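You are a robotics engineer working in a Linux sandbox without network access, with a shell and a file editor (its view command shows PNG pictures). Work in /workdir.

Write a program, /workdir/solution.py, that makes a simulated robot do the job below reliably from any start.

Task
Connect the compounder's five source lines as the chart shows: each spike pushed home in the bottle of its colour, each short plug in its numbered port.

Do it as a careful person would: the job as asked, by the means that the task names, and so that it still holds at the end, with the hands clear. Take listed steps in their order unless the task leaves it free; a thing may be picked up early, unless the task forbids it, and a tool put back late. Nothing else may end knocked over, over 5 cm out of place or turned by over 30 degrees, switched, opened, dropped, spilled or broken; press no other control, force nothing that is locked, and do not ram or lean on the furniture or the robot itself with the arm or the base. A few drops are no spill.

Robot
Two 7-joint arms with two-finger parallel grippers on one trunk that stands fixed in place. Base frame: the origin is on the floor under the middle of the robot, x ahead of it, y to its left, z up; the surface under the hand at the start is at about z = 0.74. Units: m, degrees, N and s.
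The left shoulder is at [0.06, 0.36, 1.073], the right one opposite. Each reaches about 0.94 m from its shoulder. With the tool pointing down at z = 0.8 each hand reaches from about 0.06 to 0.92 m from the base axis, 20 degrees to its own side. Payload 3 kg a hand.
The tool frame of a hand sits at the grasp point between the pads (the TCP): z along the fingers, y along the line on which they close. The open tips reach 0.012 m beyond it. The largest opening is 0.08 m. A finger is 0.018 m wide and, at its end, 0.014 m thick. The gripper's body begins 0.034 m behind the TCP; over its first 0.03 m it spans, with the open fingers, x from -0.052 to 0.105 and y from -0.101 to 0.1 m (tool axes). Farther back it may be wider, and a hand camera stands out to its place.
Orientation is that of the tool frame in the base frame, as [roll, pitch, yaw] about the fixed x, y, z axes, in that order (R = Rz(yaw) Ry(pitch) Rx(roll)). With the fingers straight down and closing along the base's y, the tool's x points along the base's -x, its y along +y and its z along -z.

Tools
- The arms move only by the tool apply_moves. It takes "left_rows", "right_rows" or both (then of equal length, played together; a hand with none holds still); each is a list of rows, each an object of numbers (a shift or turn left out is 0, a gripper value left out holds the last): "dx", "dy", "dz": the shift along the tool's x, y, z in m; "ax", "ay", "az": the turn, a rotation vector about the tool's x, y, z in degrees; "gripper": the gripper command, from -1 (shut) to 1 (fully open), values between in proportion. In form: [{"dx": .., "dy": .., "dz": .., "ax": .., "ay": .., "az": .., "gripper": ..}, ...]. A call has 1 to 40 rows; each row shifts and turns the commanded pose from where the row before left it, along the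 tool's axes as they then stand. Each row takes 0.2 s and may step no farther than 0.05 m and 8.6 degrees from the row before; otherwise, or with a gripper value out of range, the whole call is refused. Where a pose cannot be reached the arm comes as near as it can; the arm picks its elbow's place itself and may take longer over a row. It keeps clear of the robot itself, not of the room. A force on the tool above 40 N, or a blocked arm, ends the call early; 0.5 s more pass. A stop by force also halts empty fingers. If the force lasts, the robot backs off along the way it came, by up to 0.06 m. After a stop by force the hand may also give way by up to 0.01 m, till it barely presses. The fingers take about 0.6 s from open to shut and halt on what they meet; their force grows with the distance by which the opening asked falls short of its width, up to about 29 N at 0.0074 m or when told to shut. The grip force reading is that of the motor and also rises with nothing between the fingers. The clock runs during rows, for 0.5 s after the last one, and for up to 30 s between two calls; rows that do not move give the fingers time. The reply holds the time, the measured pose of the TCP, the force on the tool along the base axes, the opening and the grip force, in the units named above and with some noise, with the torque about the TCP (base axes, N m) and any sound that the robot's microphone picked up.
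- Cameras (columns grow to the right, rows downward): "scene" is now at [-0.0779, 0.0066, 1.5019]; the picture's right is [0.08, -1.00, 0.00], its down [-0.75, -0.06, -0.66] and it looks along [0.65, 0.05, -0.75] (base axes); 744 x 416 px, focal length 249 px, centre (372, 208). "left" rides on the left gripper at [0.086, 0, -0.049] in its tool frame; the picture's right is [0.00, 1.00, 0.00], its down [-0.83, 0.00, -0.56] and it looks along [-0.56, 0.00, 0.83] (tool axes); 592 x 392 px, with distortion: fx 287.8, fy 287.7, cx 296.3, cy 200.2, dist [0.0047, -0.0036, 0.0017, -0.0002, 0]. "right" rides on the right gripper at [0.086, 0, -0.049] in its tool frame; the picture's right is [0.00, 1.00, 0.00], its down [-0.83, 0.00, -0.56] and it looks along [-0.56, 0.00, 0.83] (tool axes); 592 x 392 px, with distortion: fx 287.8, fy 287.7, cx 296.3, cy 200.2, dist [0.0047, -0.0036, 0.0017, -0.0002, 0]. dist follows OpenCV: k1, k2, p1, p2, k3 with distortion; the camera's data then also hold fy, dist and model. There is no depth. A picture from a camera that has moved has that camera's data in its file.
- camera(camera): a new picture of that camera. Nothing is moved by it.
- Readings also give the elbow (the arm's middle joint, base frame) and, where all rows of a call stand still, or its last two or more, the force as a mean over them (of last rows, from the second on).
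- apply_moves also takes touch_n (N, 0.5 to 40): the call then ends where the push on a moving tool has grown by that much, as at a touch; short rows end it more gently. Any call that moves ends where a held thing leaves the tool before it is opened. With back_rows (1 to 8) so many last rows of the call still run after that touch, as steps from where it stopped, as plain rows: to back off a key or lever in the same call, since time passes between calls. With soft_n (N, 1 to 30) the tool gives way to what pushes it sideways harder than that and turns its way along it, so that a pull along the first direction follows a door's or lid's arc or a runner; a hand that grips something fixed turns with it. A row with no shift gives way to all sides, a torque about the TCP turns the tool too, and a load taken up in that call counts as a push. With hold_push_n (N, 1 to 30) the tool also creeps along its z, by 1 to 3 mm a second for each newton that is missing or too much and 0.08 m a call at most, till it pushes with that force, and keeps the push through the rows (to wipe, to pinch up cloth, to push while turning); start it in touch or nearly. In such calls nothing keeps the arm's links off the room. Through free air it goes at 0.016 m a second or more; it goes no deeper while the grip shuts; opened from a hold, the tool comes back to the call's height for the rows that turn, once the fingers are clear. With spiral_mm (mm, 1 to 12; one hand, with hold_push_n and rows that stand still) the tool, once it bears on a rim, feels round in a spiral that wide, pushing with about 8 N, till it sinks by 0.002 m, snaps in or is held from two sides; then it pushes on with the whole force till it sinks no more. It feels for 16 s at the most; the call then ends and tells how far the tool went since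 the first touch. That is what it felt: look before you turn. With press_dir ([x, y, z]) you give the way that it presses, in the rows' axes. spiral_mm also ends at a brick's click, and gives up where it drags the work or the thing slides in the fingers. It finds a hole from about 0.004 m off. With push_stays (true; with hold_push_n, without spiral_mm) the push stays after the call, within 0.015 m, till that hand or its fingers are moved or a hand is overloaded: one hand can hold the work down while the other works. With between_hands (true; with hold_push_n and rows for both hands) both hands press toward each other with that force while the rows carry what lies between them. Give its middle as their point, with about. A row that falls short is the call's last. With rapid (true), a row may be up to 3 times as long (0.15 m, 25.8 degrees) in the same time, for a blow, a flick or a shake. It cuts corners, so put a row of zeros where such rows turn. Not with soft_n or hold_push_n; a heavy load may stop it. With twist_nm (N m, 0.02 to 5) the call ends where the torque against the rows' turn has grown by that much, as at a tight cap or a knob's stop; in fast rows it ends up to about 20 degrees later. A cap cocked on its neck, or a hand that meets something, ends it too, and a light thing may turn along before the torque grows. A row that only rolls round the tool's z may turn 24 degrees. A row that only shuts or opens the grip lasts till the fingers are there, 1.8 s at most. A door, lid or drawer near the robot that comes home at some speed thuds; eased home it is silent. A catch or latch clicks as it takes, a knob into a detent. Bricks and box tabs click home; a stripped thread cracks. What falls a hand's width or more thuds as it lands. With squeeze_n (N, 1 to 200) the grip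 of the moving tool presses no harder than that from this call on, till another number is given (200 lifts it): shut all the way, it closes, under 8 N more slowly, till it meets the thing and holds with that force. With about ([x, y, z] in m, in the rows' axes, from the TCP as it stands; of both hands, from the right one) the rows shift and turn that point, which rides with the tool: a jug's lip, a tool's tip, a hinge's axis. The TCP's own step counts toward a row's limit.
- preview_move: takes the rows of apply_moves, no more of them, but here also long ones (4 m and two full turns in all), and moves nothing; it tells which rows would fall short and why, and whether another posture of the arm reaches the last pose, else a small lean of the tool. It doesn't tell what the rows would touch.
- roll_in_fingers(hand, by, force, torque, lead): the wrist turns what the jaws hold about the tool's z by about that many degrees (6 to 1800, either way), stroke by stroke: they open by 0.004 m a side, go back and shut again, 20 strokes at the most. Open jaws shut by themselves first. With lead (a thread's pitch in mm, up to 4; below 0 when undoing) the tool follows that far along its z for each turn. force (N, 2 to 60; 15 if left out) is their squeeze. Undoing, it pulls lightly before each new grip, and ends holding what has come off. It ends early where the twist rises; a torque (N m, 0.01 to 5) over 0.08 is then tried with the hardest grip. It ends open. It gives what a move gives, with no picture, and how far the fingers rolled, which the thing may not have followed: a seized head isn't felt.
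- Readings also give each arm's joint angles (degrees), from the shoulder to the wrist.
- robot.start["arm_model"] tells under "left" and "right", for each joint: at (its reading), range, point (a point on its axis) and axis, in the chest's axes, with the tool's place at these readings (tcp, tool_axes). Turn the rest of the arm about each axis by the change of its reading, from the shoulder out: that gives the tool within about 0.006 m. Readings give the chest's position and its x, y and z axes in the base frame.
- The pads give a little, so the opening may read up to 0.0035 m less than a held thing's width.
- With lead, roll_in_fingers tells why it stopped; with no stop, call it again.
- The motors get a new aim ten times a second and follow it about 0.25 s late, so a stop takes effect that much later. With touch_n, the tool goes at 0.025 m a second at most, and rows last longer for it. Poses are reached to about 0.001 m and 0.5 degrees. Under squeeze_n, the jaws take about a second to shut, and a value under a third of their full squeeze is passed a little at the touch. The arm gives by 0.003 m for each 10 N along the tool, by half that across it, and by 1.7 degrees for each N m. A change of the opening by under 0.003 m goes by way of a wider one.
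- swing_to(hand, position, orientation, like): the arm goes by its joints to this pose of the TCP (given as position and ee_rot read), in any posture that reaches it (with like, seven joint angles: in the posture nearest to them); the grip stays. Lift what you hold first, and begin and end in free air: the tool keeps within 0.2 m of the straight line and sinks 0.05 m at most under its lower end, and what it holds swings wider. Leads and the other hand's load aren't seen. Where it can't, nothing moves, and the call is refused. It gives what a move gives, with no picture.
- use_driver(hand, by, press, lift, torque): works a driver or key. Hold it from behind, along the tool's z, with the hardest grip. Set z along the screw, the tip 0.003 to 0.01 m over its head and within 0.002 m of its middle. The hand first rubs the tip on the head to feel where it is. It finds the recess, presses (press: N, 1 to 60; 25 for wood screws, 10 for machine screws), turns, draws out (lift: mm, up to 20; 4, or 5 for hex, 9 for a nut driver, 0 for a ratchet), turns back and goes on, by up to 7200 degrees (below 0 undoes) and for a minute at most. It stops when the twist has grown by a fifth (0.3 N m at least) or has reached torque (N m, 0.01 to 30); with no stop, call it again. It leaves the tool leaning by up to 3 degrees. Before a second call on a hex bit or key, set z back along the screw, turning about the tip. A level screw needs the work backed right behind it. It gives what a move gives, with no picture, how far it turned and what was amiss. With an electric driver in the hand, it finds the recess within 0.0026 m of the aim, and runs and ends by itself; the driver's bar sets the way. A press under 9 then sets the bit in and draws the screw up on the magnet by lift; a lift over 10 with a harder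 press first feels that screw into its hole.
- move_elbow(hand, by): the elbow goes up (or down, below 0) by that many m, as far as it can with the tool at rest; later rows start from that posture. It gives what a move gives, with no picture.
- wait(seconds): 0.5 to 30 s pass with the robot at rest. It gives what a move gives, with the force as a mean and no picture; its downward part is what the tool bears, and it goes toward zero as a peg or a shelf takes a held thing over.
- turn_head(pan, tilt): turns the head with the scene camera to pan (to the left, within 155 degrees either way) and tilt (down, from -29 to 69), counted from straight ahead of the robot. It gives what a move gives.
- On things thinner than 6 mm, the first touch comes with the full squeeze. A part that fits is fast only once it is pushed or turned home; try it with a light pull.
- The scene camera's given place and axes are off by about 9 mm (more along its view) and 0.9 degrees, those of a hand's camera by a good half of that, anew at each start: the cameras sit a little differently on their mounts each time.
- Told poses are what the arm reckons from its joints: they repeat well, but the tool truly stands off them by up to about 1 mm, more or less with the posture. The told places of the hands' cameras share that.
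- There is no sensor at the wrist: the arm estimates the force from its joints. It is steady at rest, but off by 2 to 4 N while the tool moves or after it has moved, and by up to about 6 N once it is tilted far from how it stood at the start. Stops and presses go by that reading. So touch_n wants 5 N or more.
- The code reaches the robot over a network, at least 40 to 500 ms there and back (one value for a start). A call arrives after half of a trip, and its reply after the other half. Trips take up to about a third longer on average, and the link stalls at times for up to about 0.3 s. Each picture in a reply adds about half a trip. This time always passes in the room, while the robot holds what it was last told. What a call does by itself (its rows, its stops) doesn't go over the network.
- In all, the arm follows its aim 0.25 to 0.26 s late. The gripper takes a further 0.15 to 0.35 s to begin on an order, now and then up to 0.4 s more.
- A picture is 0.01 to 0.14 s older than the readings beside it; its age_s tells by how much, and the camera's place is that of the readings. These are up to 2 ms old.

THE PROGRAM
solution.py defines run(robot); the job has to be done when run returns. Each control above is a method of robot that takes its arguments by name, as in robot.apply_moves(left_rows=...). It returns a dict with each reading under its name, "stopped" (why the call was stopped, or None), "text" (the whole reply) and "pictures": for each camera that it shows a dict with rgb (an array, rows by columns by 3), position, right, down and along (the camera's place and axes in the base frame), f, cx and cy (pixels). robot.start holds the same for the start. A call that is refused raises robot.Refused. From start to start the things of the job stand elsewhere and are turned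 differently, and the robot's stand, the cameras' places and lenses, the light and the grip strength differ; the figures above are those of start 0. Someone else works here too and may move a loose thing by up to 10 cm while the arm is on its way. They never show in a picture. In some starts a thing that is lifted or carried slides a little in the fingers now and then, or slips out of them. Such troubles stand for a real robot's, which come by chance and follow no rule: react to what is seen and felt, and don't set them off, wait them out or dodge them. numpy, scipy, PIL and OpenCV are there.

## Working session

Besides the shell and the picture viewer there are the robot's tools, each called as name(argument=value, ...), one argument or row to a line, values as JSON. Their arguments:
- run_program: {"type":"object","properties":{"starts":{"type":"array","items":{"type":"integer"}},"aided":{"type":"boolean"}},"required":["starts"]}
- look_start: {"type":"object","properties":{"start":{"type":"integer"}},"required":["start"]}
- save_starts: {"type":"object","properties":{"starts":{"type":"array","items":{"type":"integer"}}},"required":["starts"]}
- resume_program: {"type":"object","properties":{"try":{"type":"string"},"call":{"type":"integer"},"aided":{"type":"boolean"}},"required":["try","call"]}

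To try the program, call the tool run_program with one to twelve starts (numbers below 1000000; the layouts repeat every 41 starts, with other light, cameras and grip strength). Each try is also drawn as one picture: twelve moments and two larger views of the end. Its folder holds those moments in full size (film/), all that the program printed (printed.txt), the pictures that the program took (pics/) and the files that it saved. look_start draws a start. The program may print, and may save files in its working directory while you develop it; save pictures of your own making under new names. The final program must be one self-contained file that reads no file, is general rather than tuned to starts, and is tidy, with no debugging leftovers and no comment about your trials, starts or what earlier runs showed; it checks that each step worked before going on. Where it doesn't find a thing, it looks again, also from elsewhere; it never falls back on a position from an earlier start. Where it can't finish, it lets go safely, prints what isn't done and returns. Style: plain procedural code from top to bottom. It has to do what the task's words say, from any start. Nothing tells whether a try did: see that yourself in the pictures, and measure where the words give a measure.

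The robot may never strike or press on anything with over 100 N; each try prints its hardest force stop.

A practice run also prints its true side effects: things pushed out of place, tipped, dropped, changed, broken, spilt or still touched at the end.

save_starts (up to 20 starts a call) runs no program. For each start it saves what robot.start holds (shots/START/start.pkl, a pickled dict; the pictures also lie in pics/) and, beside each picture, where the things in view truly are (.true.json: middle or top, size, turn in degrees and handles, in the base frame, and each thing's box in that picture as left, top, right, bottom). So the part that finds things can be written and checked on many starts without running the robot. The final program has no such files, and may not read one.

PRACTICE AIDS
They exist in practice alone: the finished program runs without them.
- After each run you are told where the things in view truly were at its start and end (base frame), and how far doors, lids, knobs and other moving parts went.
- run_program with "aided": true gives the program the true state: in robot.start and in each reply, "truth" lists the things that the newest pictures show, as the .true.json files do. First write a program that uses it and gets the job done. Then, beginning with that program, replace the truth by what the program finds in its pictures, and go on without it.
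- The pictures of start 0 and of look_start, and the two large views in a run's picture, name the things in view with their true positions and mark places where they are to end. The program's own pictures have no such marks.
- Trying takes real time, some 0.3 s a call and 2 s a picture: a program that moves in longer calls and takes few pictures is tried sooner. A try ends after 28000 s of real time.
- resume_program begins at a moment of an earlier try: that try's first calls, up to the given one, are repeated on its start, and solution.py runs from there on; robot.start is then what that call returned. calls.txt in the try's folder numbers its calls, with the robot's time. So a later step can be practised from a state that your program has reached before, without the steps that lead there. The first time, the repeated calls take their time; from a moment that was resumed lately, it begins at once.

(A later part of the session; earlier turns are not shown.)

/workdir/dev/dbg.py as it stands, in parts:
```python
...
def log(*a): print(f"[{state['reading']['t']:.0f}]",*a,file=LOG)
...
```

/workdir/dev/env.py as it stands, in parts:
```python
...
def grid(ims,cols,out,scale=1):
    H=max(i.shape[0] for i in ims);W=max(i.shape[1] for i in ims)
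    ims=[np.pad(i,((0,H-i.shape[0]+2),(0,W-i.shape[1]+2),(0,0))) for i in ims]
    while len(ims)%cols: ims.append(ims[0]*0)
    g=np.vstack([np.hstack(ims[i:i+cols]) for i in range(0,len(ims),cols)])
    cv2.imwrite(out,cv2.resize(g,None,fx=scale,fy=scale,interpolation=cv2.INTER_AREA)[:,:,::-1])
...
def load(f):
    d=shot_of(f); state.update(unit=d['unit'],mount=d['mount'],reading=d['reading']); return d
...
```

run_program(
  starts=[0,2,5,19],
  aided=true,
)

```text
start 0: the program ran to its end; ended at 780 s after 369 calls; force stops 0; side effects: none; picture: runs/018_start0/film.png
truly, at the start (base frame, m): red source line middle [0.536, -0.242, 0.743]; red line spike middle [0.664, -0.271, 0.747], turned -113.0 degrees; red line plug middle [0.645, -0.311, 0.746], turned -113.0 degrees; yellow source line middle [0.496, 0.404, 0.743]; yellow line spike middle [0.624, 0.374, 0.747], turned -113.0 degrees; yellow line plug middle [0.605, 0.335, 0.746], turned -113.0 degrees; blue source line middle [0.648, -0.331, 0.743]; blue line spike middle [0.78, -0.323, 0.747], turned -118.0 degrees; blue line plug middle [0.757, -0.361, 0.746], turned -118.0 degrees; green source line middle [0.635, -0.211, 0.743]; green line spike middle [0.745, -0.178, 0.747], turned -61.0 degrees; green line plug middle [0.764, -0.218, 0.746], turned -61.0 degrees; purple source line middle [0.614, 0.255, 0.743]; purple line spike middle [0.742, 0.286, 0.747], turned -86.0 degrees; purple line plug middle [0.743, 0.242, 0.746], turned -86.0 degrees; potassium bottle middle [0.688, 0.152, 0.814], turned -80.0 degrees
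truly, at the end (base frame, m): red source line middle [0.616, 0.045, 0.845]; red line spike middle [0.687, 0.152, 0.872], turned 99.0 degrees; yellow source line middle [0.616, 0.084, 0.835]; yellow line spike middle [0.698, 0.096, 0.872], turned 101.0 degrees; blue source line middle [0.658, -0.053, 0.842]; blue line spike middle [0.708, 0.04, 0.872], turned 101.0 degrees; green source line middle [0.609, -0.003, 0.839]; purple source line middle [0.639, -0.001, 0.847]; purple line spike middle [0.729, -0.072, 0.872], turned -83.0 degrees; pump roller middle [0.303, -0.638, 0.75], turned 90.0 degrees; pump roller middle [0.365, -0.638, 0.75], turned 90.0 degrees; pump roller middle [0.303, -0.7, 0.75], turned 90.0 degrees; pump roller middle [0.365, -0.7, 0.75], turned 90.0 degrees; rotor disc middle [0.435, -0.602, 0.744], turned -80.0 degrees; pump rotor middle [0.455, -0.692, 0.759], turned -70.0 degrees; pump drive middle [0.415, -0.84, 0.811], turned -90.0 degrees
Trying again: the purple cable cannot be taken where it lies now.

start 2: the program ran to its end; ended at 1085 s after 536 calls; force stops 0; side effects: none; picture: runs/018_start2/film.png
truly, at the start (base frame, m): red source line middle [0.776, -0.177, 0.743]; red line spike middle [0.906, -0.156, 0.747], turned -91.0 degrees; red line plug middle [0.903, -0.2, 0.746], turned -91.0 degrees; yellow source line middle [0.63, 0.45, 0.744]; yellow line spike middle [0.756, 0.493, 0.747], turned -79.0 degrees; yellow line plug middle [0.755, 0.46, 0.746], turned -76.0 degrees; blue source line middle [0.736, -0.353, 0.743]; blue line spike middle [0.844, -0.279, 0.747], turned -65.0 degrees; blue line plug middle [0.86, -0.32, 0.746], turned -65.0 degrees; green source line middle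 [0.626, -0.128, 0.743]; green line spike middle [0.745, -0.071, 0.747], turned -74.0 degrees; green line plug middle [0.754, -0.114, 0.746], turned -74.0 degrees; purple source line middle [0.671, 0.385, 0.744]; purple line spike middle [0.799, 0.372, 0.747], turned -105.0 degrees; purple line plug middle [0.789, 0.329, 0.746], turned -105.0 degrees; potassium bottle middle [0.776, 0.247, 0.814], turned -88.0 degrees
truly, at the end (base frame, m): red source line middle [0.515, -0.016, 0.748]; red line spike middle [0.394, -0.206, 0.747], turned 154.0 degrees; red line plug middle [0.647, 0.129, 0.772], turned -88.0 degrees; yellow source line middle [0.501, 0.373, 0.749]; yellow line spike middle [0.362, 0.548, 0.747], turned -147.0 degrees; yellow line plug middle [0.643, 0.243, 0.772], turned 92.0 degrees; blue source line middle [0.512, -0.118, 0.747]; blue line spike middle [0.354, -0.269, 0.747], turned 137.0 degrees; blue line plug middle [0.65, 0.015, 0.772], turned -88.0 degrees; green source line middle [0.52, 0.051, 0.747]; green line spike middle [0.379, -0.11, 0.747], turned 145.0 degrees; green line plug middle [0.645, 0.186, 0.771], turned -88.0 degrees; purple source line middle [0.435, 0.69, 0.746]; purple line spike middle [0.55, 0.751, 0.749], turned 115.0 degrees; purple line plug middle [0.55, 0.729, 0.747], turned 103.0 degrees; pump roller middle [0.403, -0.6, 0.75], turned 90.0 degrees
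Trying again: the purple cable cannot be taken where it lies now.
Trying again: the purple cable cannot be taken where it lies now.
Trying again: the purple cable cannot be taken where it lies now.
Trying again: the purple cable cannot be taken where it lies now.
Trying again: the purple cable cannot be taken where it lies now.
Trying again: the purple cable cannot be taken where it lies now.
Trying again: the purple cable cannot be taken where it lies now.
Trying again: the purple cable cannot be taken where it lies now.
Trying again: the purple cable cannot be taken where it lies now.
Not done: the purple plug is not seated.
Not done: the yellow spike is not seated.
Not done: the green spike is not seated.
Not done: the red spike is not seated.
Not done: the purple spike is not seated.
Not done: the blue spike is not seated.

start 5: the program crashed; ended at 481 s after 248 calls; force stops 0; side effects: sl red line spike is still touched; picture: runs/018_start5/film.png
truly, at the start (base frame, m): red source line middle [0.524, -0.431, 0.743]; red line spike middle [0.629, -0.353, 0.747], turned -63.0 degrees; red line plug middle [0.647, -0.394, 0.746], turned -63.0 degrees; yellow source line middle [0.535, 0.192, 0.743]; yellow line spike middle [0.629, 0.284, 0.747], turned -56.0 degrees; yellow line plug middle [0.652, 0.246, 0.746], turned -56.0 degrees; blue source line middle [0.649, -0.454, 0.743]; blue line spike middle [0.761, -0.385, 0.747], turned -68.0 degrees; blue line plug middle [0.775, -0.427, 0.746], turned -68.0 degrees; green source line middle [0.598, -0.288, 0.743]; green line spike middle [0.727, -0.268, 0.747], turned -91.0 degrees; green line plug middle [0.724, -0.312, 0.746], turned -91.0 degrees; purple source line middle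 [0.596, 0.121, 0.743]; purple line spike middle [0.71, 0.185, 0.747], turned -70.0 degrees; purple line plug middle [0.723, 0.143, 0.746], turned -70.0 degrees; potassium bottle middle [0.768, 0.031, 0.814], turned -103.0 degrees
truly, at the end (base frame, m): red source line middle [0.469, -0.017, 0.824]; red line spike middle [0.532, 0.034, 0.958], turned -63.0 degrees; red line plug middle [0.614, -0.051, 0.772], turned -102.0 degrees; yellow source line middle [0.496, -0.012, 0.753]; yellow line spike middle [0.382, -0.157, 0.748], turned -23.0 degrees; yellow line plug middle [0.639, 0.06, 0.772], turned -102.0 degrees; blue source line middle [0.45, -0.285, 0.747]; blue line spike middle [0.331, -0.473, 0.747], turned 158.0 degrees; blue line plug middle [0.589, -0.162, 0.772], turned -102.0 degrees; green source line middle [0.463, -0.068, 0.757]; green line spike middle [0.43, -0.267, 0.747], turned -2.0 degrees; green line plug middle [0.626, 0.005, 0.772], turned 78.0 degrees; purple source line middle [0.617, -0.121, 0.87]; purple line spike middle [0.718, -0.191, 0.872], turned -102.0 degrees; purple line plug middle [0.602, -0.107, 0.771], turned 78.0 degrees; nutrition compounder middle [0.7, -0.07, 0.771], turned -103.0 degrees
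s=3)
    ~~~~~~~~~~~~~~^^^^^^^^^^^^^^^^^^^^^^^^^^^^^^^^^^^^^^^^^^^^^^^^^^^^^^
  File "solution.py", line 299, in change_posture
    reply = keep(state["robot"].swing_to(hand=hand, position=position.tolist(),
                 ~~~~~~~~~~~~~~~~~~~~~~~^^^^^^^^^^^^^^^^^^^^^^^^^^^^^^^^^^^^^^^
                                         orientation=euler.tolist(), like=like.tolist()))
                                         ^^^^^^^^^^^^^^^^^^^^^^^^^^^^^^^^^^^^^^^^^^^^^^^
    return self._answer()
           ~~~~~~~~~~~~^^
Refused: it found no way there; nothing moved

During handling of the above exception, another exception occurred:

Traceback (most recent call last):
  File "solution.py", line 1260, in run
    tidy_up(colour)
    ~~~~~~~^^^^^^^^
  File "solution.py", line 1303, in g
    try: r=f(*a,**k)
           ~^^^^^^^^
  File "solution.py", line 1164, in tidy_up
    fly(hand, at_height(spot, GRASP_Z + 0.08), heading(hand), step=0.025)
    ~~~^^^^^^^^^^^^^^^^^^^^^^^^^^^^^^^^^^^^^^^^^^^^^^^^^^^^^^^^^^^^^^^^^^
  File "solution.py", line 276, in fly
    unstopped = follow(hand, position + shares[:, None] * (goal - position),
  File "solution.py", line 242, in follow
    return not any(send(hand, rows[i:i + 40], **options)["stopped"] for i in range(0, len(rows), 40))
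               ~~~^^^^^^^^^^^^^^^^^^^^^^^^^^^^^^^^^^^^^^^^^^^^^^^^^^^^^^^^^^^^^^^^^^^^^^^^^^^^^^^^^^^
  File "solution.py", line 242, in <genexpr>
    return not any(send(hand, rows[i:i + 40], **options)["stopped"] for i in range(0, len(rows), 40))
                   ~~~~^^^^^^^^^^^^^^^^^^^^^^^^^^^^^^^^^
  File "solution.py", line 220, in send
    return keep(state["robot"].apply_moves(**{hand + "_rows": rows}, **options))
                ~~~~~~~~~~~~~~~~~~~~~~~~~~^^^^^^^^^^^^^^^^^^^^^^^^^^^^^^^^^^^^^
Refused: row 1 steps farther than a row can; nothing moved

start 19: the program ran to its end; ended at 1371 s after 729 calls; force stops 0; side effects: sl magnesium tipped; picture: runs/018_start19/film.png
truly, at the start (base frame, m): red source line middle [0.725, -0.343, 0.744]; red line spike middle [0.855, -0.321, 0.747], turned -89.0 degrees; red line plug middle [0.851, -0.368, 0.746], turned -92.0 degrees; yellow source line middle [0.704, 0.241, 0.748]; yellow line spike middle [0.82, 0.303, 0.747], turned -78.0 degrees; yellow line plug middle [0.826, 0.26, 0.746], turned -78.0 degrees; blue source line middle [0.627, -0.375, 0.745]; blue line spike middle [0.739, -0.416, 0.749], turned -136.0 degrees; blue line plug middle [0.716, -0.465, 0.748], turned 44.0 degrees; green source line middle [0.664, -0.231, 0.743]; green line spike middle [0.795, -0.219, 0.747], turned -95.0 degrees; green line plug middle [0.789, -0.262, 0.746], turned -95.0 degrees; purple source line middle [0.619, 0.253, 0.743]; purple line spike middle [0.75, 0.236, 0.747], turned -107.0 degrees; purple line plug middle [0.734, 0.194, 0.746], turned -107.0 degrees; potassium bottle middle [0.767, 0.097, 0.814], turned -95.0 degrees
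truly, at the end (base frame, m): red source line middle [0.666, 0.068, 0.839]; red line spike middle [0.767, 0.097, 0.872], turned 84.0 degrees; red line plug middle [0.624, -0.005, 0.771], turned 85.0 degrees; yellow source line middle [0.66, 0.033, 0.839]; yellow line spike middle [0.762, 0.04, 0.872], turned 116.0 degrees; yellow line plug middle [0.635, 0.108, 0.771], turned 85.0 degrees; blue source line middle [0.659, -0.12, 0.863]; blue line spike middle [0.758, -0.017, 0.872], turned 120.0 degrees; green source line middle [0.507, 0.035, 0.754]; green line spike middle [0.509, 0.023, 0.748], turned -79.0 degrees; green line plug middle [0.63, 0.051, 0.771], turned -95.0 degrees; purple source line middle [0.622, -0.114, 0.829]; purple line spike middle [0.748, -0.131, 0.872], turned -91.0 degrees; purple line plug middle [0.619, -0.063, 0.77], turned 87.0 degrees; pump roller middle [0.353, -0.688, 0.75], turned 90.0 degrees; pump roller middle [0.415, -0.688, 0.75], turned 90.0 degrees
Trying again: the green spike did not snap home.
Trying again: the green cable cannot be taken where it lies now.
Trying again: the green cable cannot be taken where it lies now.
Trying again: the green cable cannot be taken where it lies now.
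Trying again: the green cable cannot be taken where it lies now.
Trying again: the green cable cannot be taken where it lies now.
Trying again: the green cable cannot be taken where it lies now.
Trying again: the green cable cannot be taken where it lies now.
Trying again: the green cable cannot be taken where it lies now.
Not done: the green spike is not seated.
```

```bash
cd /workdir; grep -v -e '  shot' -e 'hoist ->' -e 'close_on ->' runs/018_start0/log.txt | cut -c1-170
```

```text
[64] seat_plug yellow
[78]    grasp left [0.5962 0.3382] -24 0.023 err -2.3 -0.5 -0 z 0.746 tilt 90
[85]    closed 0.0137 0.7533
[85]    spike_lane -> (array([0.378 , 0.3016, 1.22  ]), np.float64(-50.695693635896475))
[108]    ! stopped in row 3 (left hand): it sank and bears again, or is held from two sides; the commanded pose is now the measured one ['heard: snap'] [0.5487 0.1271 0.7
[108] push yellow plug short -0.0003 ['heard: snap']
[114] shift_line green plug
[126]    grasp right [ 0.5469 -0.1928] 60 0.025 
[134]    ! stopped in row 5 (right hand): the force on the tool changed by as much as was asked; the commanded pose now lies on the row's line, as far along as the tool g
[136]    closed 0.0025 0.7526
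[136]    cable_lane -> (array([ 0.436 , -0.348 ,  1.0843]), array([ 0.633 , -0.4617,  0.743 ]), np.float64(60.0))
[159] seat_plug green
[166]    grasp right [ 0.435  -0.3819] 124 0.023 err -0.1 -0.1 0 z 0.747 tilt 92
[174]    closed 0.0138 0.7535
[174]    spike_lane -> (array([ 0.3753, -0.1555,  1.22  ]), np.float64(53.98053347854951))
[197]    ! stopped in row 3 (right hand): it sank and bears again, or is held from two sides; the commanded pose is now the measured one ['heard: snap'] [0.5615 0.0707 0.
[197] push green plug short -0.0009 ['heard: snap']
[204] seat_plug blue
[210]    grasp right [ 0.7508 -0.3576] -28 0.023 err -0.0 0.1 0 z 0.746 tilt 90
[218]    closed 0.0137 0.7539
[218]    spike_lane -> (array([ 0.3509, -0.1445,  1.22  ]), np.float64(11.090656137996229))
[242]    ! stopped in row 3 (right hand): it sank and bears again, or is held from two sides; the commanded pose is now the measured one ['heard: snap'] [ 0.592  -0.0977 
[242] push blue plug short -0.0004 ['heard: snap']
[248] seat_plug red
[253]    grasp right [ 0.6385 -0.3085] -16 0.023 err 0.0 0.6 -0 z 0.746 tilt 90
[260]    closed 0.0137 0.7539
[260]    spike_lane -> (array([ 0.5745, -0.2883,  1.22  ]), np.float64(95.30704853603022))
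[285]    ! stopped in row 3 (right hand): it sank and bears again, or is held from two sides; the commanded pose is now the measured one ['heard: snap'] [0.5711 0.0144 0.
[285] push red plug short -0.0001 ['heard: snap']
[291] shift_line purple plug
[304]    grasp left [0.5223 0.2481] 285 0.022 
[314]    ! stopped in row 4 (left hand): the force on the tool changed by as much as was asked; the commanded pose now lies on the row's line, as far along as the tool go
[316]    closed 0.0029 0.7519
[316]    cable_lane -> (array([0.46 , 0.3  , 1.065]), array([0.672, 0.3  , 0.743]), np.float64(270.0))
[339] seat_plug purple
[348]    grasp left [0.4706 0.258 ] 180 0.023 err 2.4 -1.0 0 z 0.747 tilt 90
[356]    closed 0.0137 0.7542
[356]    spike_lane -> (array([0.4569, 0.2198, 1.22  ]), np.float64(-69.57972681807311))
[380]    ! stopped in row 3 (left hand): it sank and bears again, or is held from two sides; the commanded pose is now the measured one ['heard: snap'] [ 0.5822 -0.0405  
[380] push purple plug short -0.0024 ['heard: snap']
[387] shift_line purple spike
[393]    grasp left [0.3795 0.2155] 300 0.022 
[401]    ! stopped in row 5 (left hand): the force on the tool changed by as much as was asked; the commanded pose now lies on the row's line, as far along as the tool go
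[403]    closed 0.0027 0.7519
[403]    cable_lane -> (array([0.46  , 0.276 , 0.8854]), array([0.46  , 0.2076, 0.743 ]), np.float64(0.0))
[418] shift_line yellow spike
[435]    grasp right [0.3612 0.3063] 255 0.022 
[443]    ! stopped in row 5 (right hand): the force on the tool changed by as much as was asked; the commanded pose now lies on the row's line, as far along as the tool g
[445]    closed 0.0027 0.7525
[445]    cable_lane -> (array([0.364 , 0.372 , 0.8739]), array([0.3344, 0.3208, 0.743 ]), np.float64(-30.0))
[466] seat_spike yellow
[471]    grasp right [0.4238 0.3408] 24 0.025 err -0.3 0.2 0 z 0.747 tilt 90
[478]    closed 0.0156 0.753
[501]    ! stopped in row 3 (right hand): it sank and bears again, or is held from two sides; the commanded pose is now the measured one ['heard: snap'] [0.6927 0.0949 0.
[501] push yellow spike short 0.0004 ['heard: snap']
[502] leave_bottle right yellow
[511] seat_spike red
[517]    grasp right [ 0.4751 -0.3649] -102 0.025 err -0.3 -0.4 -0 z 0.747 tilt 90
[524]    closed 0.0158 0.7533
[547]    ! stopped in row 3 (right hand): it sank and bears again, or is held from two sides; the commanded pose is now the measured one ['heard: snap'] [0.6813 0.1509 0.
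[547] push red spike short 0.0001 ['heard: snap']
[549] leave_bottle right red
[558] shift_line blue spike
[571]    grasp left [ 0.3426 -0.1934] 0 0.022 
[579]    ! stopped in row 5 (left hand): the force on the tool changed by as much as was asked; the commanded pose now lies on the row's line, as far along as the tool go
[581]    closed 0.0025 0.7516
[581]    cable_lane -> (array([ 0.46  , -0.276 ,  0.8911]), array([ 0.4964, -0.2129,  0.743 ]), np.float64(330.0))
[596] seat_spike blue
[606]    grasp left [ 0.453  -0.1682] 110 0.025 err 1.4 1.0 0 z 0.747 tilt 90
[614]    closed 0.0158 0.7537
[640]    ! stopped in row 3 (left hand): it sank and bears again, or is held from two sides; the commanded pose is now the measured one ['heard: snap'] [0.7014 0.0395 0.8
[640] push blue spike short 0.0002 ['heard: snap']
[642] leave_bottle left blue
[650] seat_spike green
[656]    grasp left [ 0.3771 -0.2148] -116 0.025 err -0.6 -2.3 0 z 0.747 tilt 90
[663]    closed 0.0156 0.7542
[686]    ! stopped in row 3 (left hand): it sank and bears again, or is held from two sides; the commanded pose is now the measured one ['heard: snap'] [ 0.7115 -0.0166  
[686] push green spike short -0.0005 ['heard: snap']
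[687] leave_bottle left green
[695] shift_line purple spike
[695]   FAIL in shift_line Setback the purple cable cannot be taken where it lies now [ 0.4687 -0.0036  1.0099] [ 32.7   3.8   9.  123.5  -0.6  52.7  52.6] 0.0295
[695] tidy_up purple
[695] look_for purple spike
[723] seat_spike purple
[732]    grasp left [0.38   0.1937] -170 0.025 err 1.5 -1.7 0 z 0.748 tilt 90
[738]    closed 0.0158 0.7532
[764]    ! stopped in row 3 (left hand): it sank and bears again, or is held from two sides; the commanded pose is now the measured one ['heard: snap'] [ 0.7231 -0.0724  
[764] push purple spike short -0.0012 ['heard: snap']
[765] leave_bottle left purple
```

View /workdir/runs/018_start19/film.png

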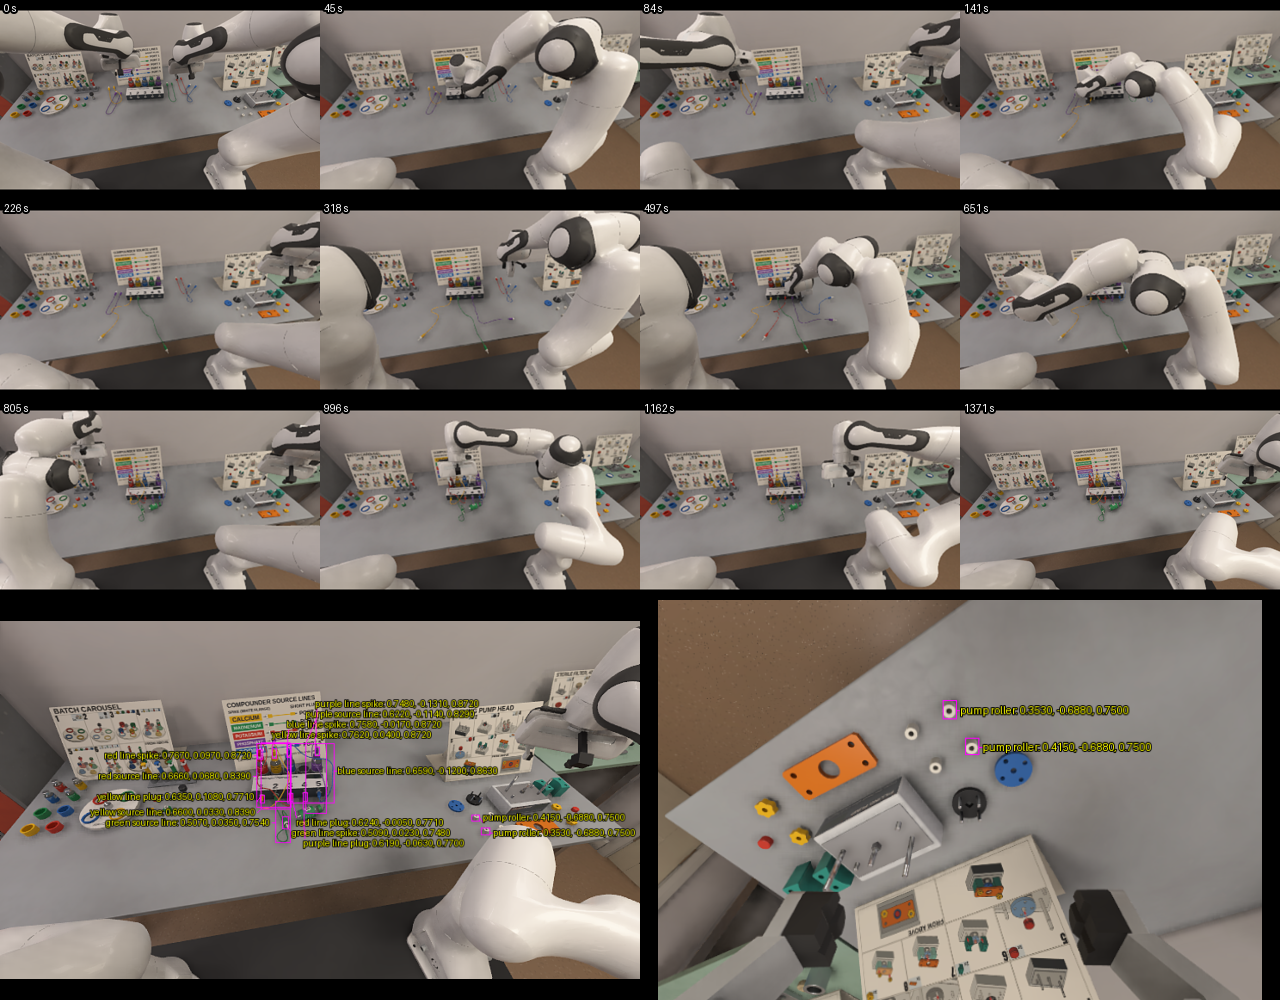

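```bash
cd /workdir && sed -i 's/^    if reply\[.stopped.\] or ex: log.*/    st=(reply["stopped"] or "").replace("; the commanded pose is now the measured one","").replace("stopped in ","")[:90]\n    if (st or ex) and "as was asked" not in st and not ("sank" in st and ex): log("   !",st,ex,np.array(reply[state["hand"]+"_position"]),reply[state["hand"]+"_force"])/' dev/dbg.py; grep -v -e 'hoist ->' -e 'close_on ->' -e 'as was asked' runs/018_start19/log.txt | sed 's/; the commanded pose is now the measured one//' | cut -c1-200 | awk -F'[][]' '$2>560 && $2<860'; grep -A3 -B3 'swing' runs/018_start19/calls.txt | tail -60 | cut -c1-220
```

```text
[580]    ! stopped in row 3 (right hand): it sank and bears again, or is held from two sides ['heard: snap'] [0.7605 0.0976 0.8853] [-0.4, 1.3, 5.0]
[580] push red spike short 0.0003 ['heard: snap']
[581] leave_bottle right red
[589] seat_spike purple
[602]    shot 40 left
[602]    grasp left [ 0.3795 -0.3064] -106 0.025 err -0.8 -1.4 -0 z 0.747 tilt 90
[608]    closed 0.016 0.7534
[631]    ! stopped in row 3 (left hand): it sank and bears again, or is held from two sides ['heard: snap'] [ 0.7418 -0.1297  0.8855] [-3.1, -4.3, 4.2]
[631] push purple spike short 0.0005 ['heard: snap']
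[632] leave_bottle left purple
[640] seat_spike yellow
[652]    shot 41 right
[652]    grasp right [0.3556 0.2913] 136 0.025 err 0.8 0.0 0 z 0.748 tilt 90
[658]    closed 0.0143 0.7537
[680]    ! stopped in row 3 (right hand): it sank and bears again, or is held from two sides ['heard: snap'] [0.7571 0.0406 0.8842] [-1.8, 0.7, 4.2]
[680] push yellow spike short -0.0008 ['heard: snap']
[681] leave_bottle right yellow
[689] shift_line green spike
[696]    shot 42 right
[696]    grasp right [ 0.3437 -0.0484] 180 0.022 
[704]    closed 0.003 0.7525
[704]    cable_lane -> (array([ 0.388 , -0.06  ,  0.8942]), array([ 0.4532, -0.0223,  0.743 ]), np.float64(120.0))
[719]    shot 43 right
[719] seat_spike green
[726]    shot 44 right
[726]    grasp right [0.3491 0.0525] 126 0.025 err 0.3 0.4 0 z 0.747 tilt 90
[731]    closed 0.0158 0.7532
[753]    ! stopped in row 3 (right hand): it sank and bears again, or is held from two sides [] [ 0.7463 -0.0732  0.8904] [0.2, 0.8, 4.0]
[758] push green spike short 0.0042 []
[758]   FAIL in seat_spike Setback the green spike did not snap home [ 0.7475 -0.0725  0.8892] [  65.2   53.8  -40.5  101.3 -126.    47.5   -3.3] 0.0158
[758] tidy_up green
[759] leave_bottle right green
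[778] look_for green spike
[780]    shot 45 right
[781]    shot 46 right
[790]    shot 47 left
[797]    shot 48 right
[804]    shot 49 left
[812]    shot 50 right
[812] look_for green spike
[816]    shot 51 right
[818]    shot 52 right
[826]    shot 53 left
[832]    shot 54 right
[840]    shot 55 left
[849]    shot 56 right
[849] shift_line green spike
[849]   FAIL in shift_line Setback the green cable cannot be taken where it lies now [ 0.7015 -0.316   1.053 ] [ 12.2  44.7 -16.4  53.5  10.9 113.1  -1.1] 0.08
[849] tidy_up green
[849] look_for green spike
[852]    shot 57 right
[854]    shot 58 right
312 589.0 s swing_to
313 590.3 s apply_moves
314 594.5 s apply_moves
315 599.5 s apply_moves
--
322 609.1 s apply_moves
323 610.5 s apply_moves
324 613.9 s apply_moves
325 616.1 s swing_to
326 618.2 s swing_to
327 620.7 s swing_to
328 623.4 s apply_moves
329 624.8 s apply_moves
330 626.4 s apply_moves
--
332 632.5 s apply_moves
333 633.8 s apply_moves
334 636.9 s apply_moves
335 640.3 s swing_to
336 641.6 s apply_moves
337 645.8 s apply_moves
338 651.0 s apply_moves
--
345 659.7 s apply_moves
346 661.1 s apply_moves
347 665.6 s apply_moves
348 667.2 s swing_to
349 669.0 s swing_to
350 670.9 s swing_to
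351 673.5 s apply_moves
352 674.7 s apply_moves
353 676.4 s apply_moves
--
355 681.2 s apply_moves
356 682.4 s apply_moves
357 685.7 s apply_moves
358 688.8 s swing_to
359 694.3 s apply_moves
360 695.9 s apply_moves
361 696.1 s camera
--
384 732.6 s apply_moves
385 734.0 s apply_moves
386 738.2 s apply_moves
387 739.9 s swing_to
388 741.7 s swing_to
389 743.5 s swing_to
390 746.4 s apply_moves
391 747.6 s apply_moves
392 749.2 s apply_moves
--
397 759.4 s apply_moves
398 760.6 s apply_moves
399 764.2 s apply_moves
400 766.0 s swing_to
401 768.6 s swing_to
402 770.4 s swing_to
403 772.2 s apply_moves
404 773.5 s apply_moves
405 775.0 s apply_moves
```

```bash
cd /workdir && cat > dev/sh.py <<'E'
# sh.py run cols scale shots...   (mNN for a map)
exec(open('/workdir/dev/env.py').read())
r=sys.argv[1]; ims=[]
for a in sys.argv[4:]:
    if a[0]=='m': im=cv2.resize(cv2.imread(f'runs/{r}/m{int(a[1:]):03d}.png')[:,:,::-1],None,fx=0.66,fy=0.66,interpolation=cv2.INTER_AREA)
    else: im=np.ascontiguousarray(pickle.load(open(f'runs/{r}/s{int(a):03d}.pkl','rb'))['shot']['rgb'])
    im=np.ascontiguousarray(im); cv2.putText(im,a,(4,16),0,0.6,(255,255,0),2); ims.append(im)
grid(ims,int(sys.argv[2]),'v/a.png',float(sys.argv[3]))
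E
python dev/sh.py 018_start19 3 1 43 44 45 46 m46 m50; sed -n 390,400p runs/018_start19/calls.txt
```

```text
390 746.4 s apply_moves
391 747.6 s apply_moves
392 749.2 s apply_moves
393 753.1 s apply_moves
394 754.7 s apply_moves
395 756.4 s apply_moves
396 758.0 s apply_moves
397 759.4 s apply_moves
398 760.6 s apply_moves
399 764.2 s apply_moves
400 766.0 s swing_to
```

View /workdir/v/a.png

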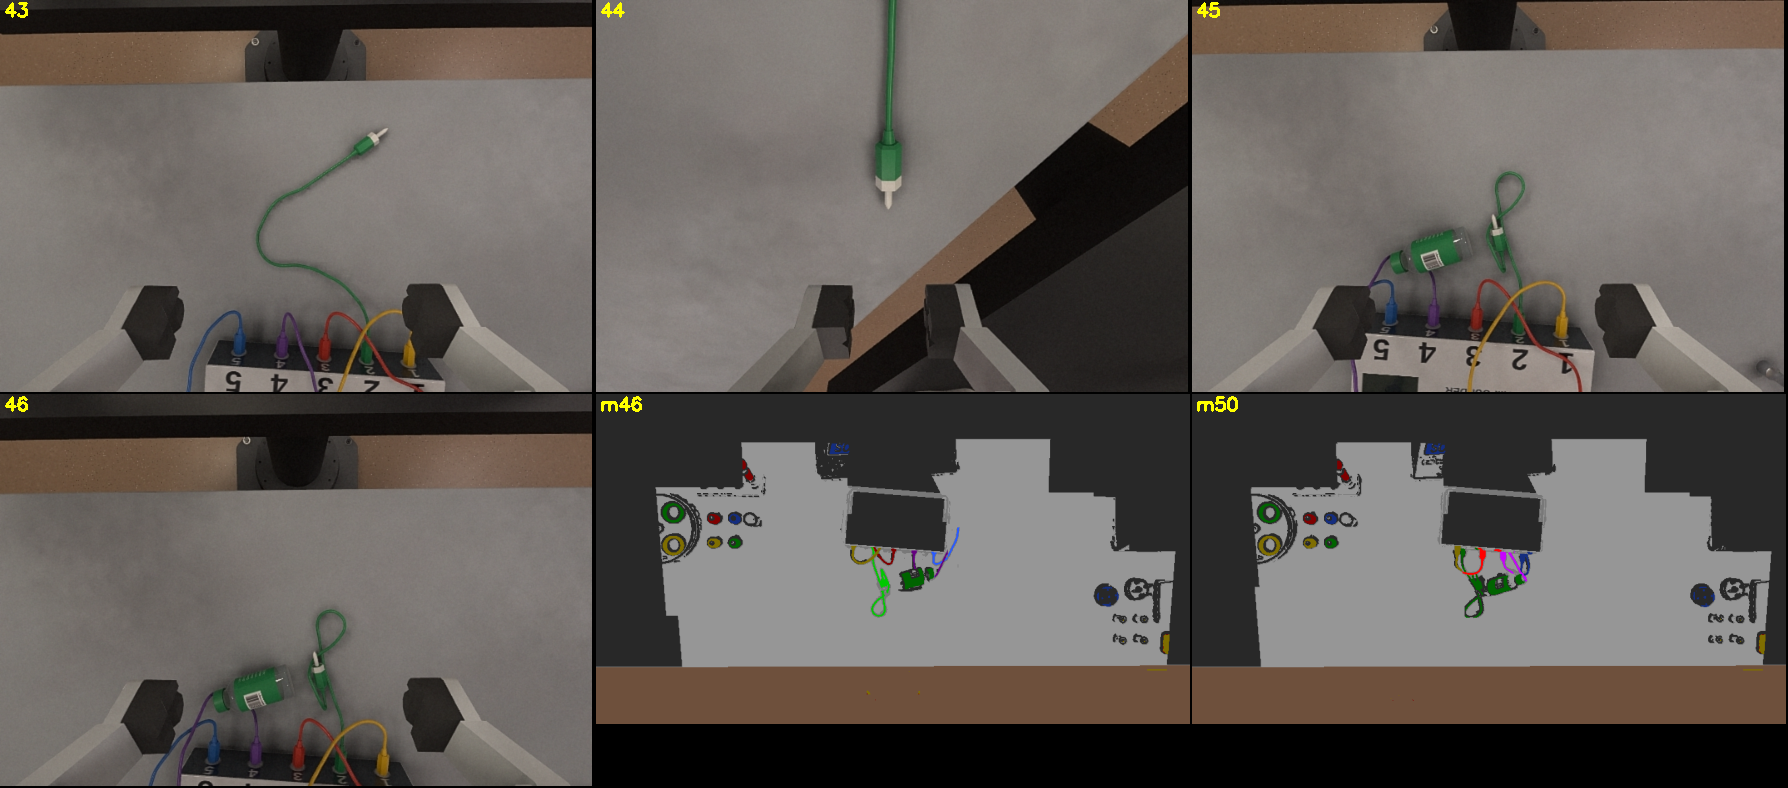

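```bash
cd /workdir && cat > dev/lg.sh <<'E'
# lg.sh run from to
grep -v -e 'hoist ->' -e 'close_on ->' -e 'as was asked' -e "sank.*snap" /workdir/runs/$1/log.txt | sed 's/; the commanded pose is now the measured one//; s/np.float64//; s/array//g' | cut -c1-220 | awk -F'[][]' -v a=${2:-0} -v b=${3:-99999} '$2>=a && $2<=b' | awk '/   shot/{printf "(%s) ",$3; next}{print}'
E
sh dev/lg.sh 018_start2 0 620; echo; sh dev/lg.sh 018_start5 60
```

```text
(1) (2) (3) (4) (5) (6) (7) (8) (9) (10) (11) (12) (13) (14) (15) [59] shift_line green plug
(16) [67]    grasp right [ 0.5378 -0.1535] 285 0.022 
[77]    closed 0.0023 0.7527
[77]    cable_lane -> (([ 0.532 , -0.156 ,  1.0671]), ([ 0.4252, -0.341 ,  0.743 ]), (-30.0))
(17) [96] seat_plug green
(18) [103]    grasp right [ 0.5625 -0.189 ] 60 0.023 err -1.3 0.5 -0 z 0.746 tilt 90
[110]    closed 0.0137 0.7533
[110]    spike_lane -> (([ 0.467 , -0.0566,  1.22  ]), (58.87097507520587))
[132] push green plug short 0.0005 ['heard: snap']
(19) [139] shift_line red plug
(20) [146]    grasp right [ 0.685 -0.18 ] 270 0.022 
[157]    closed 0.0023 0.7523
[157]    cable_lane -> (([ 0.676 , -0.228 ,  1.0613]), ([ 0.467, -0.228,  0.743]), (-90.0))
(21) [177] seat_plug red
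(22) [182]    grasp right [ 0.6677 -0.2716] 0 0.023 err -0.3 0.4 -0 z 0.746 tilt 90
[190]    closed 0.0133 0.7539
[190]    spike_lane -> (([ 0.506 , -0.1482,  1.22  ]), (68.53370471311273))
[213] push red plug short 0.0003 ['heard: snap']
(23) [220] shift_line blue plug
(24) [227]    grasp right [ 0.6534 -0.3835] 270 0.023 
[237]    closed 0.0019 0.7524
[237]    cable_lane -> (([ 0.652 , -0.324 ,  1.0743]), ([ 0.4325, -0.324 ,  0.743 ]), (-90.0))
(25) [259] seat_plug blue
(26) [266]    grasp right [ 0.6347 -0.3724] -4 0.023 err -1.4 0.9 0 z 0.746 tilt 90
[273]    closed 0.0137 0.7532
[273]    spike_lane -> (([ 0.4887, -0.2233,  1.22  ]), (61.377965067657335))
[296] push blue plug short 0.0003 ['heard: snap']
(27) [302] shift_line yellow plug
(28) [314]    grasp left [0.5409 0.4315] 285 0.022 
[324]    closed 0.0023 0.7524
[324]    cable_lane -> (([0.508 , 0.468 , 1.0634]), ([0.4026, 0.2855, 0.743 ]), (-30.0))
(29) [344] shift_line yellow plug
(30) [349]    grasp left [0.3969 0.2787] 315 0.022 
[360]    closed 0.0019 0.7525
[360]    cable_lane -> (([0.436 , 0.3   , 1.0645]), ([0.436 , 0.5116, 0.743 ]), (360.0))
(31) [381] shift_line yellow plug
(32) [390]    grasp left [0.432 0.513] 195 0.022 
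[400]    closed 0.0027 0.7523
[400]    cable_lane -> (([0.412 , 0.54  , 1.0622]), ([0.412 , 0.3302, 0.743 ]), (0.0))
(33) [423] seat_plug yellow
(34) [429]    grasp left [0.3643 0.5234] 90 0.023 err -1.7 -0.4 -0 z 0.747 tilt 90
[436]    closed 0.0137 0.7532
[436]    spike_lane -> (([0.4855, 0.5097, 1.22  ]), (-64.81595731812186))
[462] push yellow plug short 0.0024 ['heard: snap']
(35) [468] shift_line purple plug
(36) (37) [480]    grasp left [0.6146 0.3714] 345 0.032 
[491]    closed 0.003 0.7523
[491]    cable_lane -> (([0.604 , 0.444 , 1.1758]), ([0.4537, 0.7043, 0.743 ]), (390.0))
(38) [513] look_for purple plug
(39) (40) (41) (42) (43) (44) [543] shift_line purple plug
[543]   FAIL in shift_line Setback the purple cable cannot be taken where it lies now [ 0.4012 -0.17    1.0533] [ 77.2 -14.6 -51.3 129.7   3.2  86.1  28.8] 0.0802
[543] tidy_up purple
[543] look_for purple plug
(45) (46) (47) (48) (49) (50) [579] look_for purple plug
(51) (52) (53) (54) (55) (56) [610] shift_line purple plug
[610]   FAIL in shift_line Setback the purple cable cannot be taken where it lies now [ 0.4002 -0.1724  1.0559] [ 30.5  -9.4  -7.1 129.5  10.4  87.5  20.8] 0.0802
[610] tidy_up purple
[610] look_for purple plug
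(57) 
(16) [72]    grasp left [0.6442 0.241 ] 34 0.023 err -2.3 0.2 0 z 0.746 tilt 90
[79]    closed 0.0136 0.7533
[79]    spike_lane -> (([ 0.447 , -0.1553,  1.22  ]), (54.31609388077096))
[103] push yellow plug short -0.0001 ['heard: snap']
(17) [108] shift_line green plug
(18) [122]    grasp right [ 0.5056 -0.294 ] 105 0.022 
[131]    closed 0.0027 0.7529
[131]    cable_lane -> (([ 0.388 , -0.3   ,  1.0671]), ([ 0.6017, -0.3   ,  0.743 ]), (90.0))
(19) [151] seat_plug green
(20) [160]    grasp right [ 0.4068 -0.3568] -176 0.023 err 0.2 0.3 0 z 0.747 tilt 90
[167]    closed 0.0134 0.7543
[167]    spike_lane -> (([ 0.4442, -0.2254,  1.22  ]), (57.55063185665239))
[190] push green plug short -0.002 ['heard: snap']
(21) [196] seat_plug red
(22) [201]    grasp right [ 0.6395 -0.3977] 26 0.023 err -1.4 0.1 -0 z 0.746 tilt 90
[208]    closed 0.0136 0.7534
[208]    spike_lane -> (([0.3639, 0.1199, 1.22  ]), (-36.98376460010995))
[234] push red plug short 0.0003 ['heard: snap']
(23) [240] shift_line purple plug
(24) [252]    grasp left [0.5114 0.0848] 300 0.022 
[261]    closed 0.0029 0.7523
[261]    cable_lane -> (([0.46  , 0.108 , 1.0624]), ([0.46  , 0.3179, 0.743 ]), (360.0))
(25) [279] seat_plug purple
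(26) [286]    grasp left [0.5104 0.1223] -88 0.023 err 0.6 -1.4 0 z 0.747 tilt 90
[292]    closed 0.0134 0.7539
[292]    spike_lane -> (([ 0.361 , -0.2844,  1.22  ]), (41.35772357084198))
[317] push purple plug short -0.0015 ['heard: snap']
(27) [323] shift_line blue plug
(28) [335]    grasp right [ 0.565  -0.4837] 285 0.022 
[344]    closed 0.0029 0.7524
[344]    cable_lane -> (([ 0.556 , -0.468 ,  1.0609]), ([ 0.3752, -0.5724,  0.743 ]), (-60.0))
(29) [363] seat_plug blue
(30) [368]    grasp right [ 0.5668 -0.5042] 32 0.023 err -1.4 0.1 0 z 0.746 tilt 90
[374]    closed 0.0136 0.7524
[374]    spike_lane -> (([ 0.4564, -0.4356,  1.22  ]), (70.1684306621312))
[396] push blue plug short -0.0006 ['heard: snap']
(31) [402] seat_spike purple
(32) [414]    grasp left [ 0.3276 -0.3308] -110 0.025 err 1.3 -0.6 0 z 0.747 tilt 90
[420]    closed 0.0157 0.7532
[442] push purple spike short -0.0009 ['heard: snap']
[443] leave_bottle left purple
[451] seat_spike red
(33) [464]    grasp right [0.3339 0.1703] 110 0.025 err -0.3 0.5 0 z 0.747 tilt 90
[471]    closed 0.0157 0.754
[480]   FAIL in seat_spike Refused it found no way there; nothing moved [0.5185 0.0282 0.9606] [-78.7 -25.3 119.9 122.2   8.5  35.7  11. ] 0.0157
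[480] tidy_up red
[480]   FAIL in tidy_up Refused row 1 steps farther than a row can; nothing moved [0.5185 0.0282 0.9606] [-78.7 -25.3 119.9 122.2   8.5  35.7  11. ] 0.0157
```

```bash
cd /workdir && python dev/sh.py 018_start2 4 0.8 17 21 25 27 m27 29 31 33 35 m35 36 37 m37 38 m38 m44
```

```text
(no output)
```

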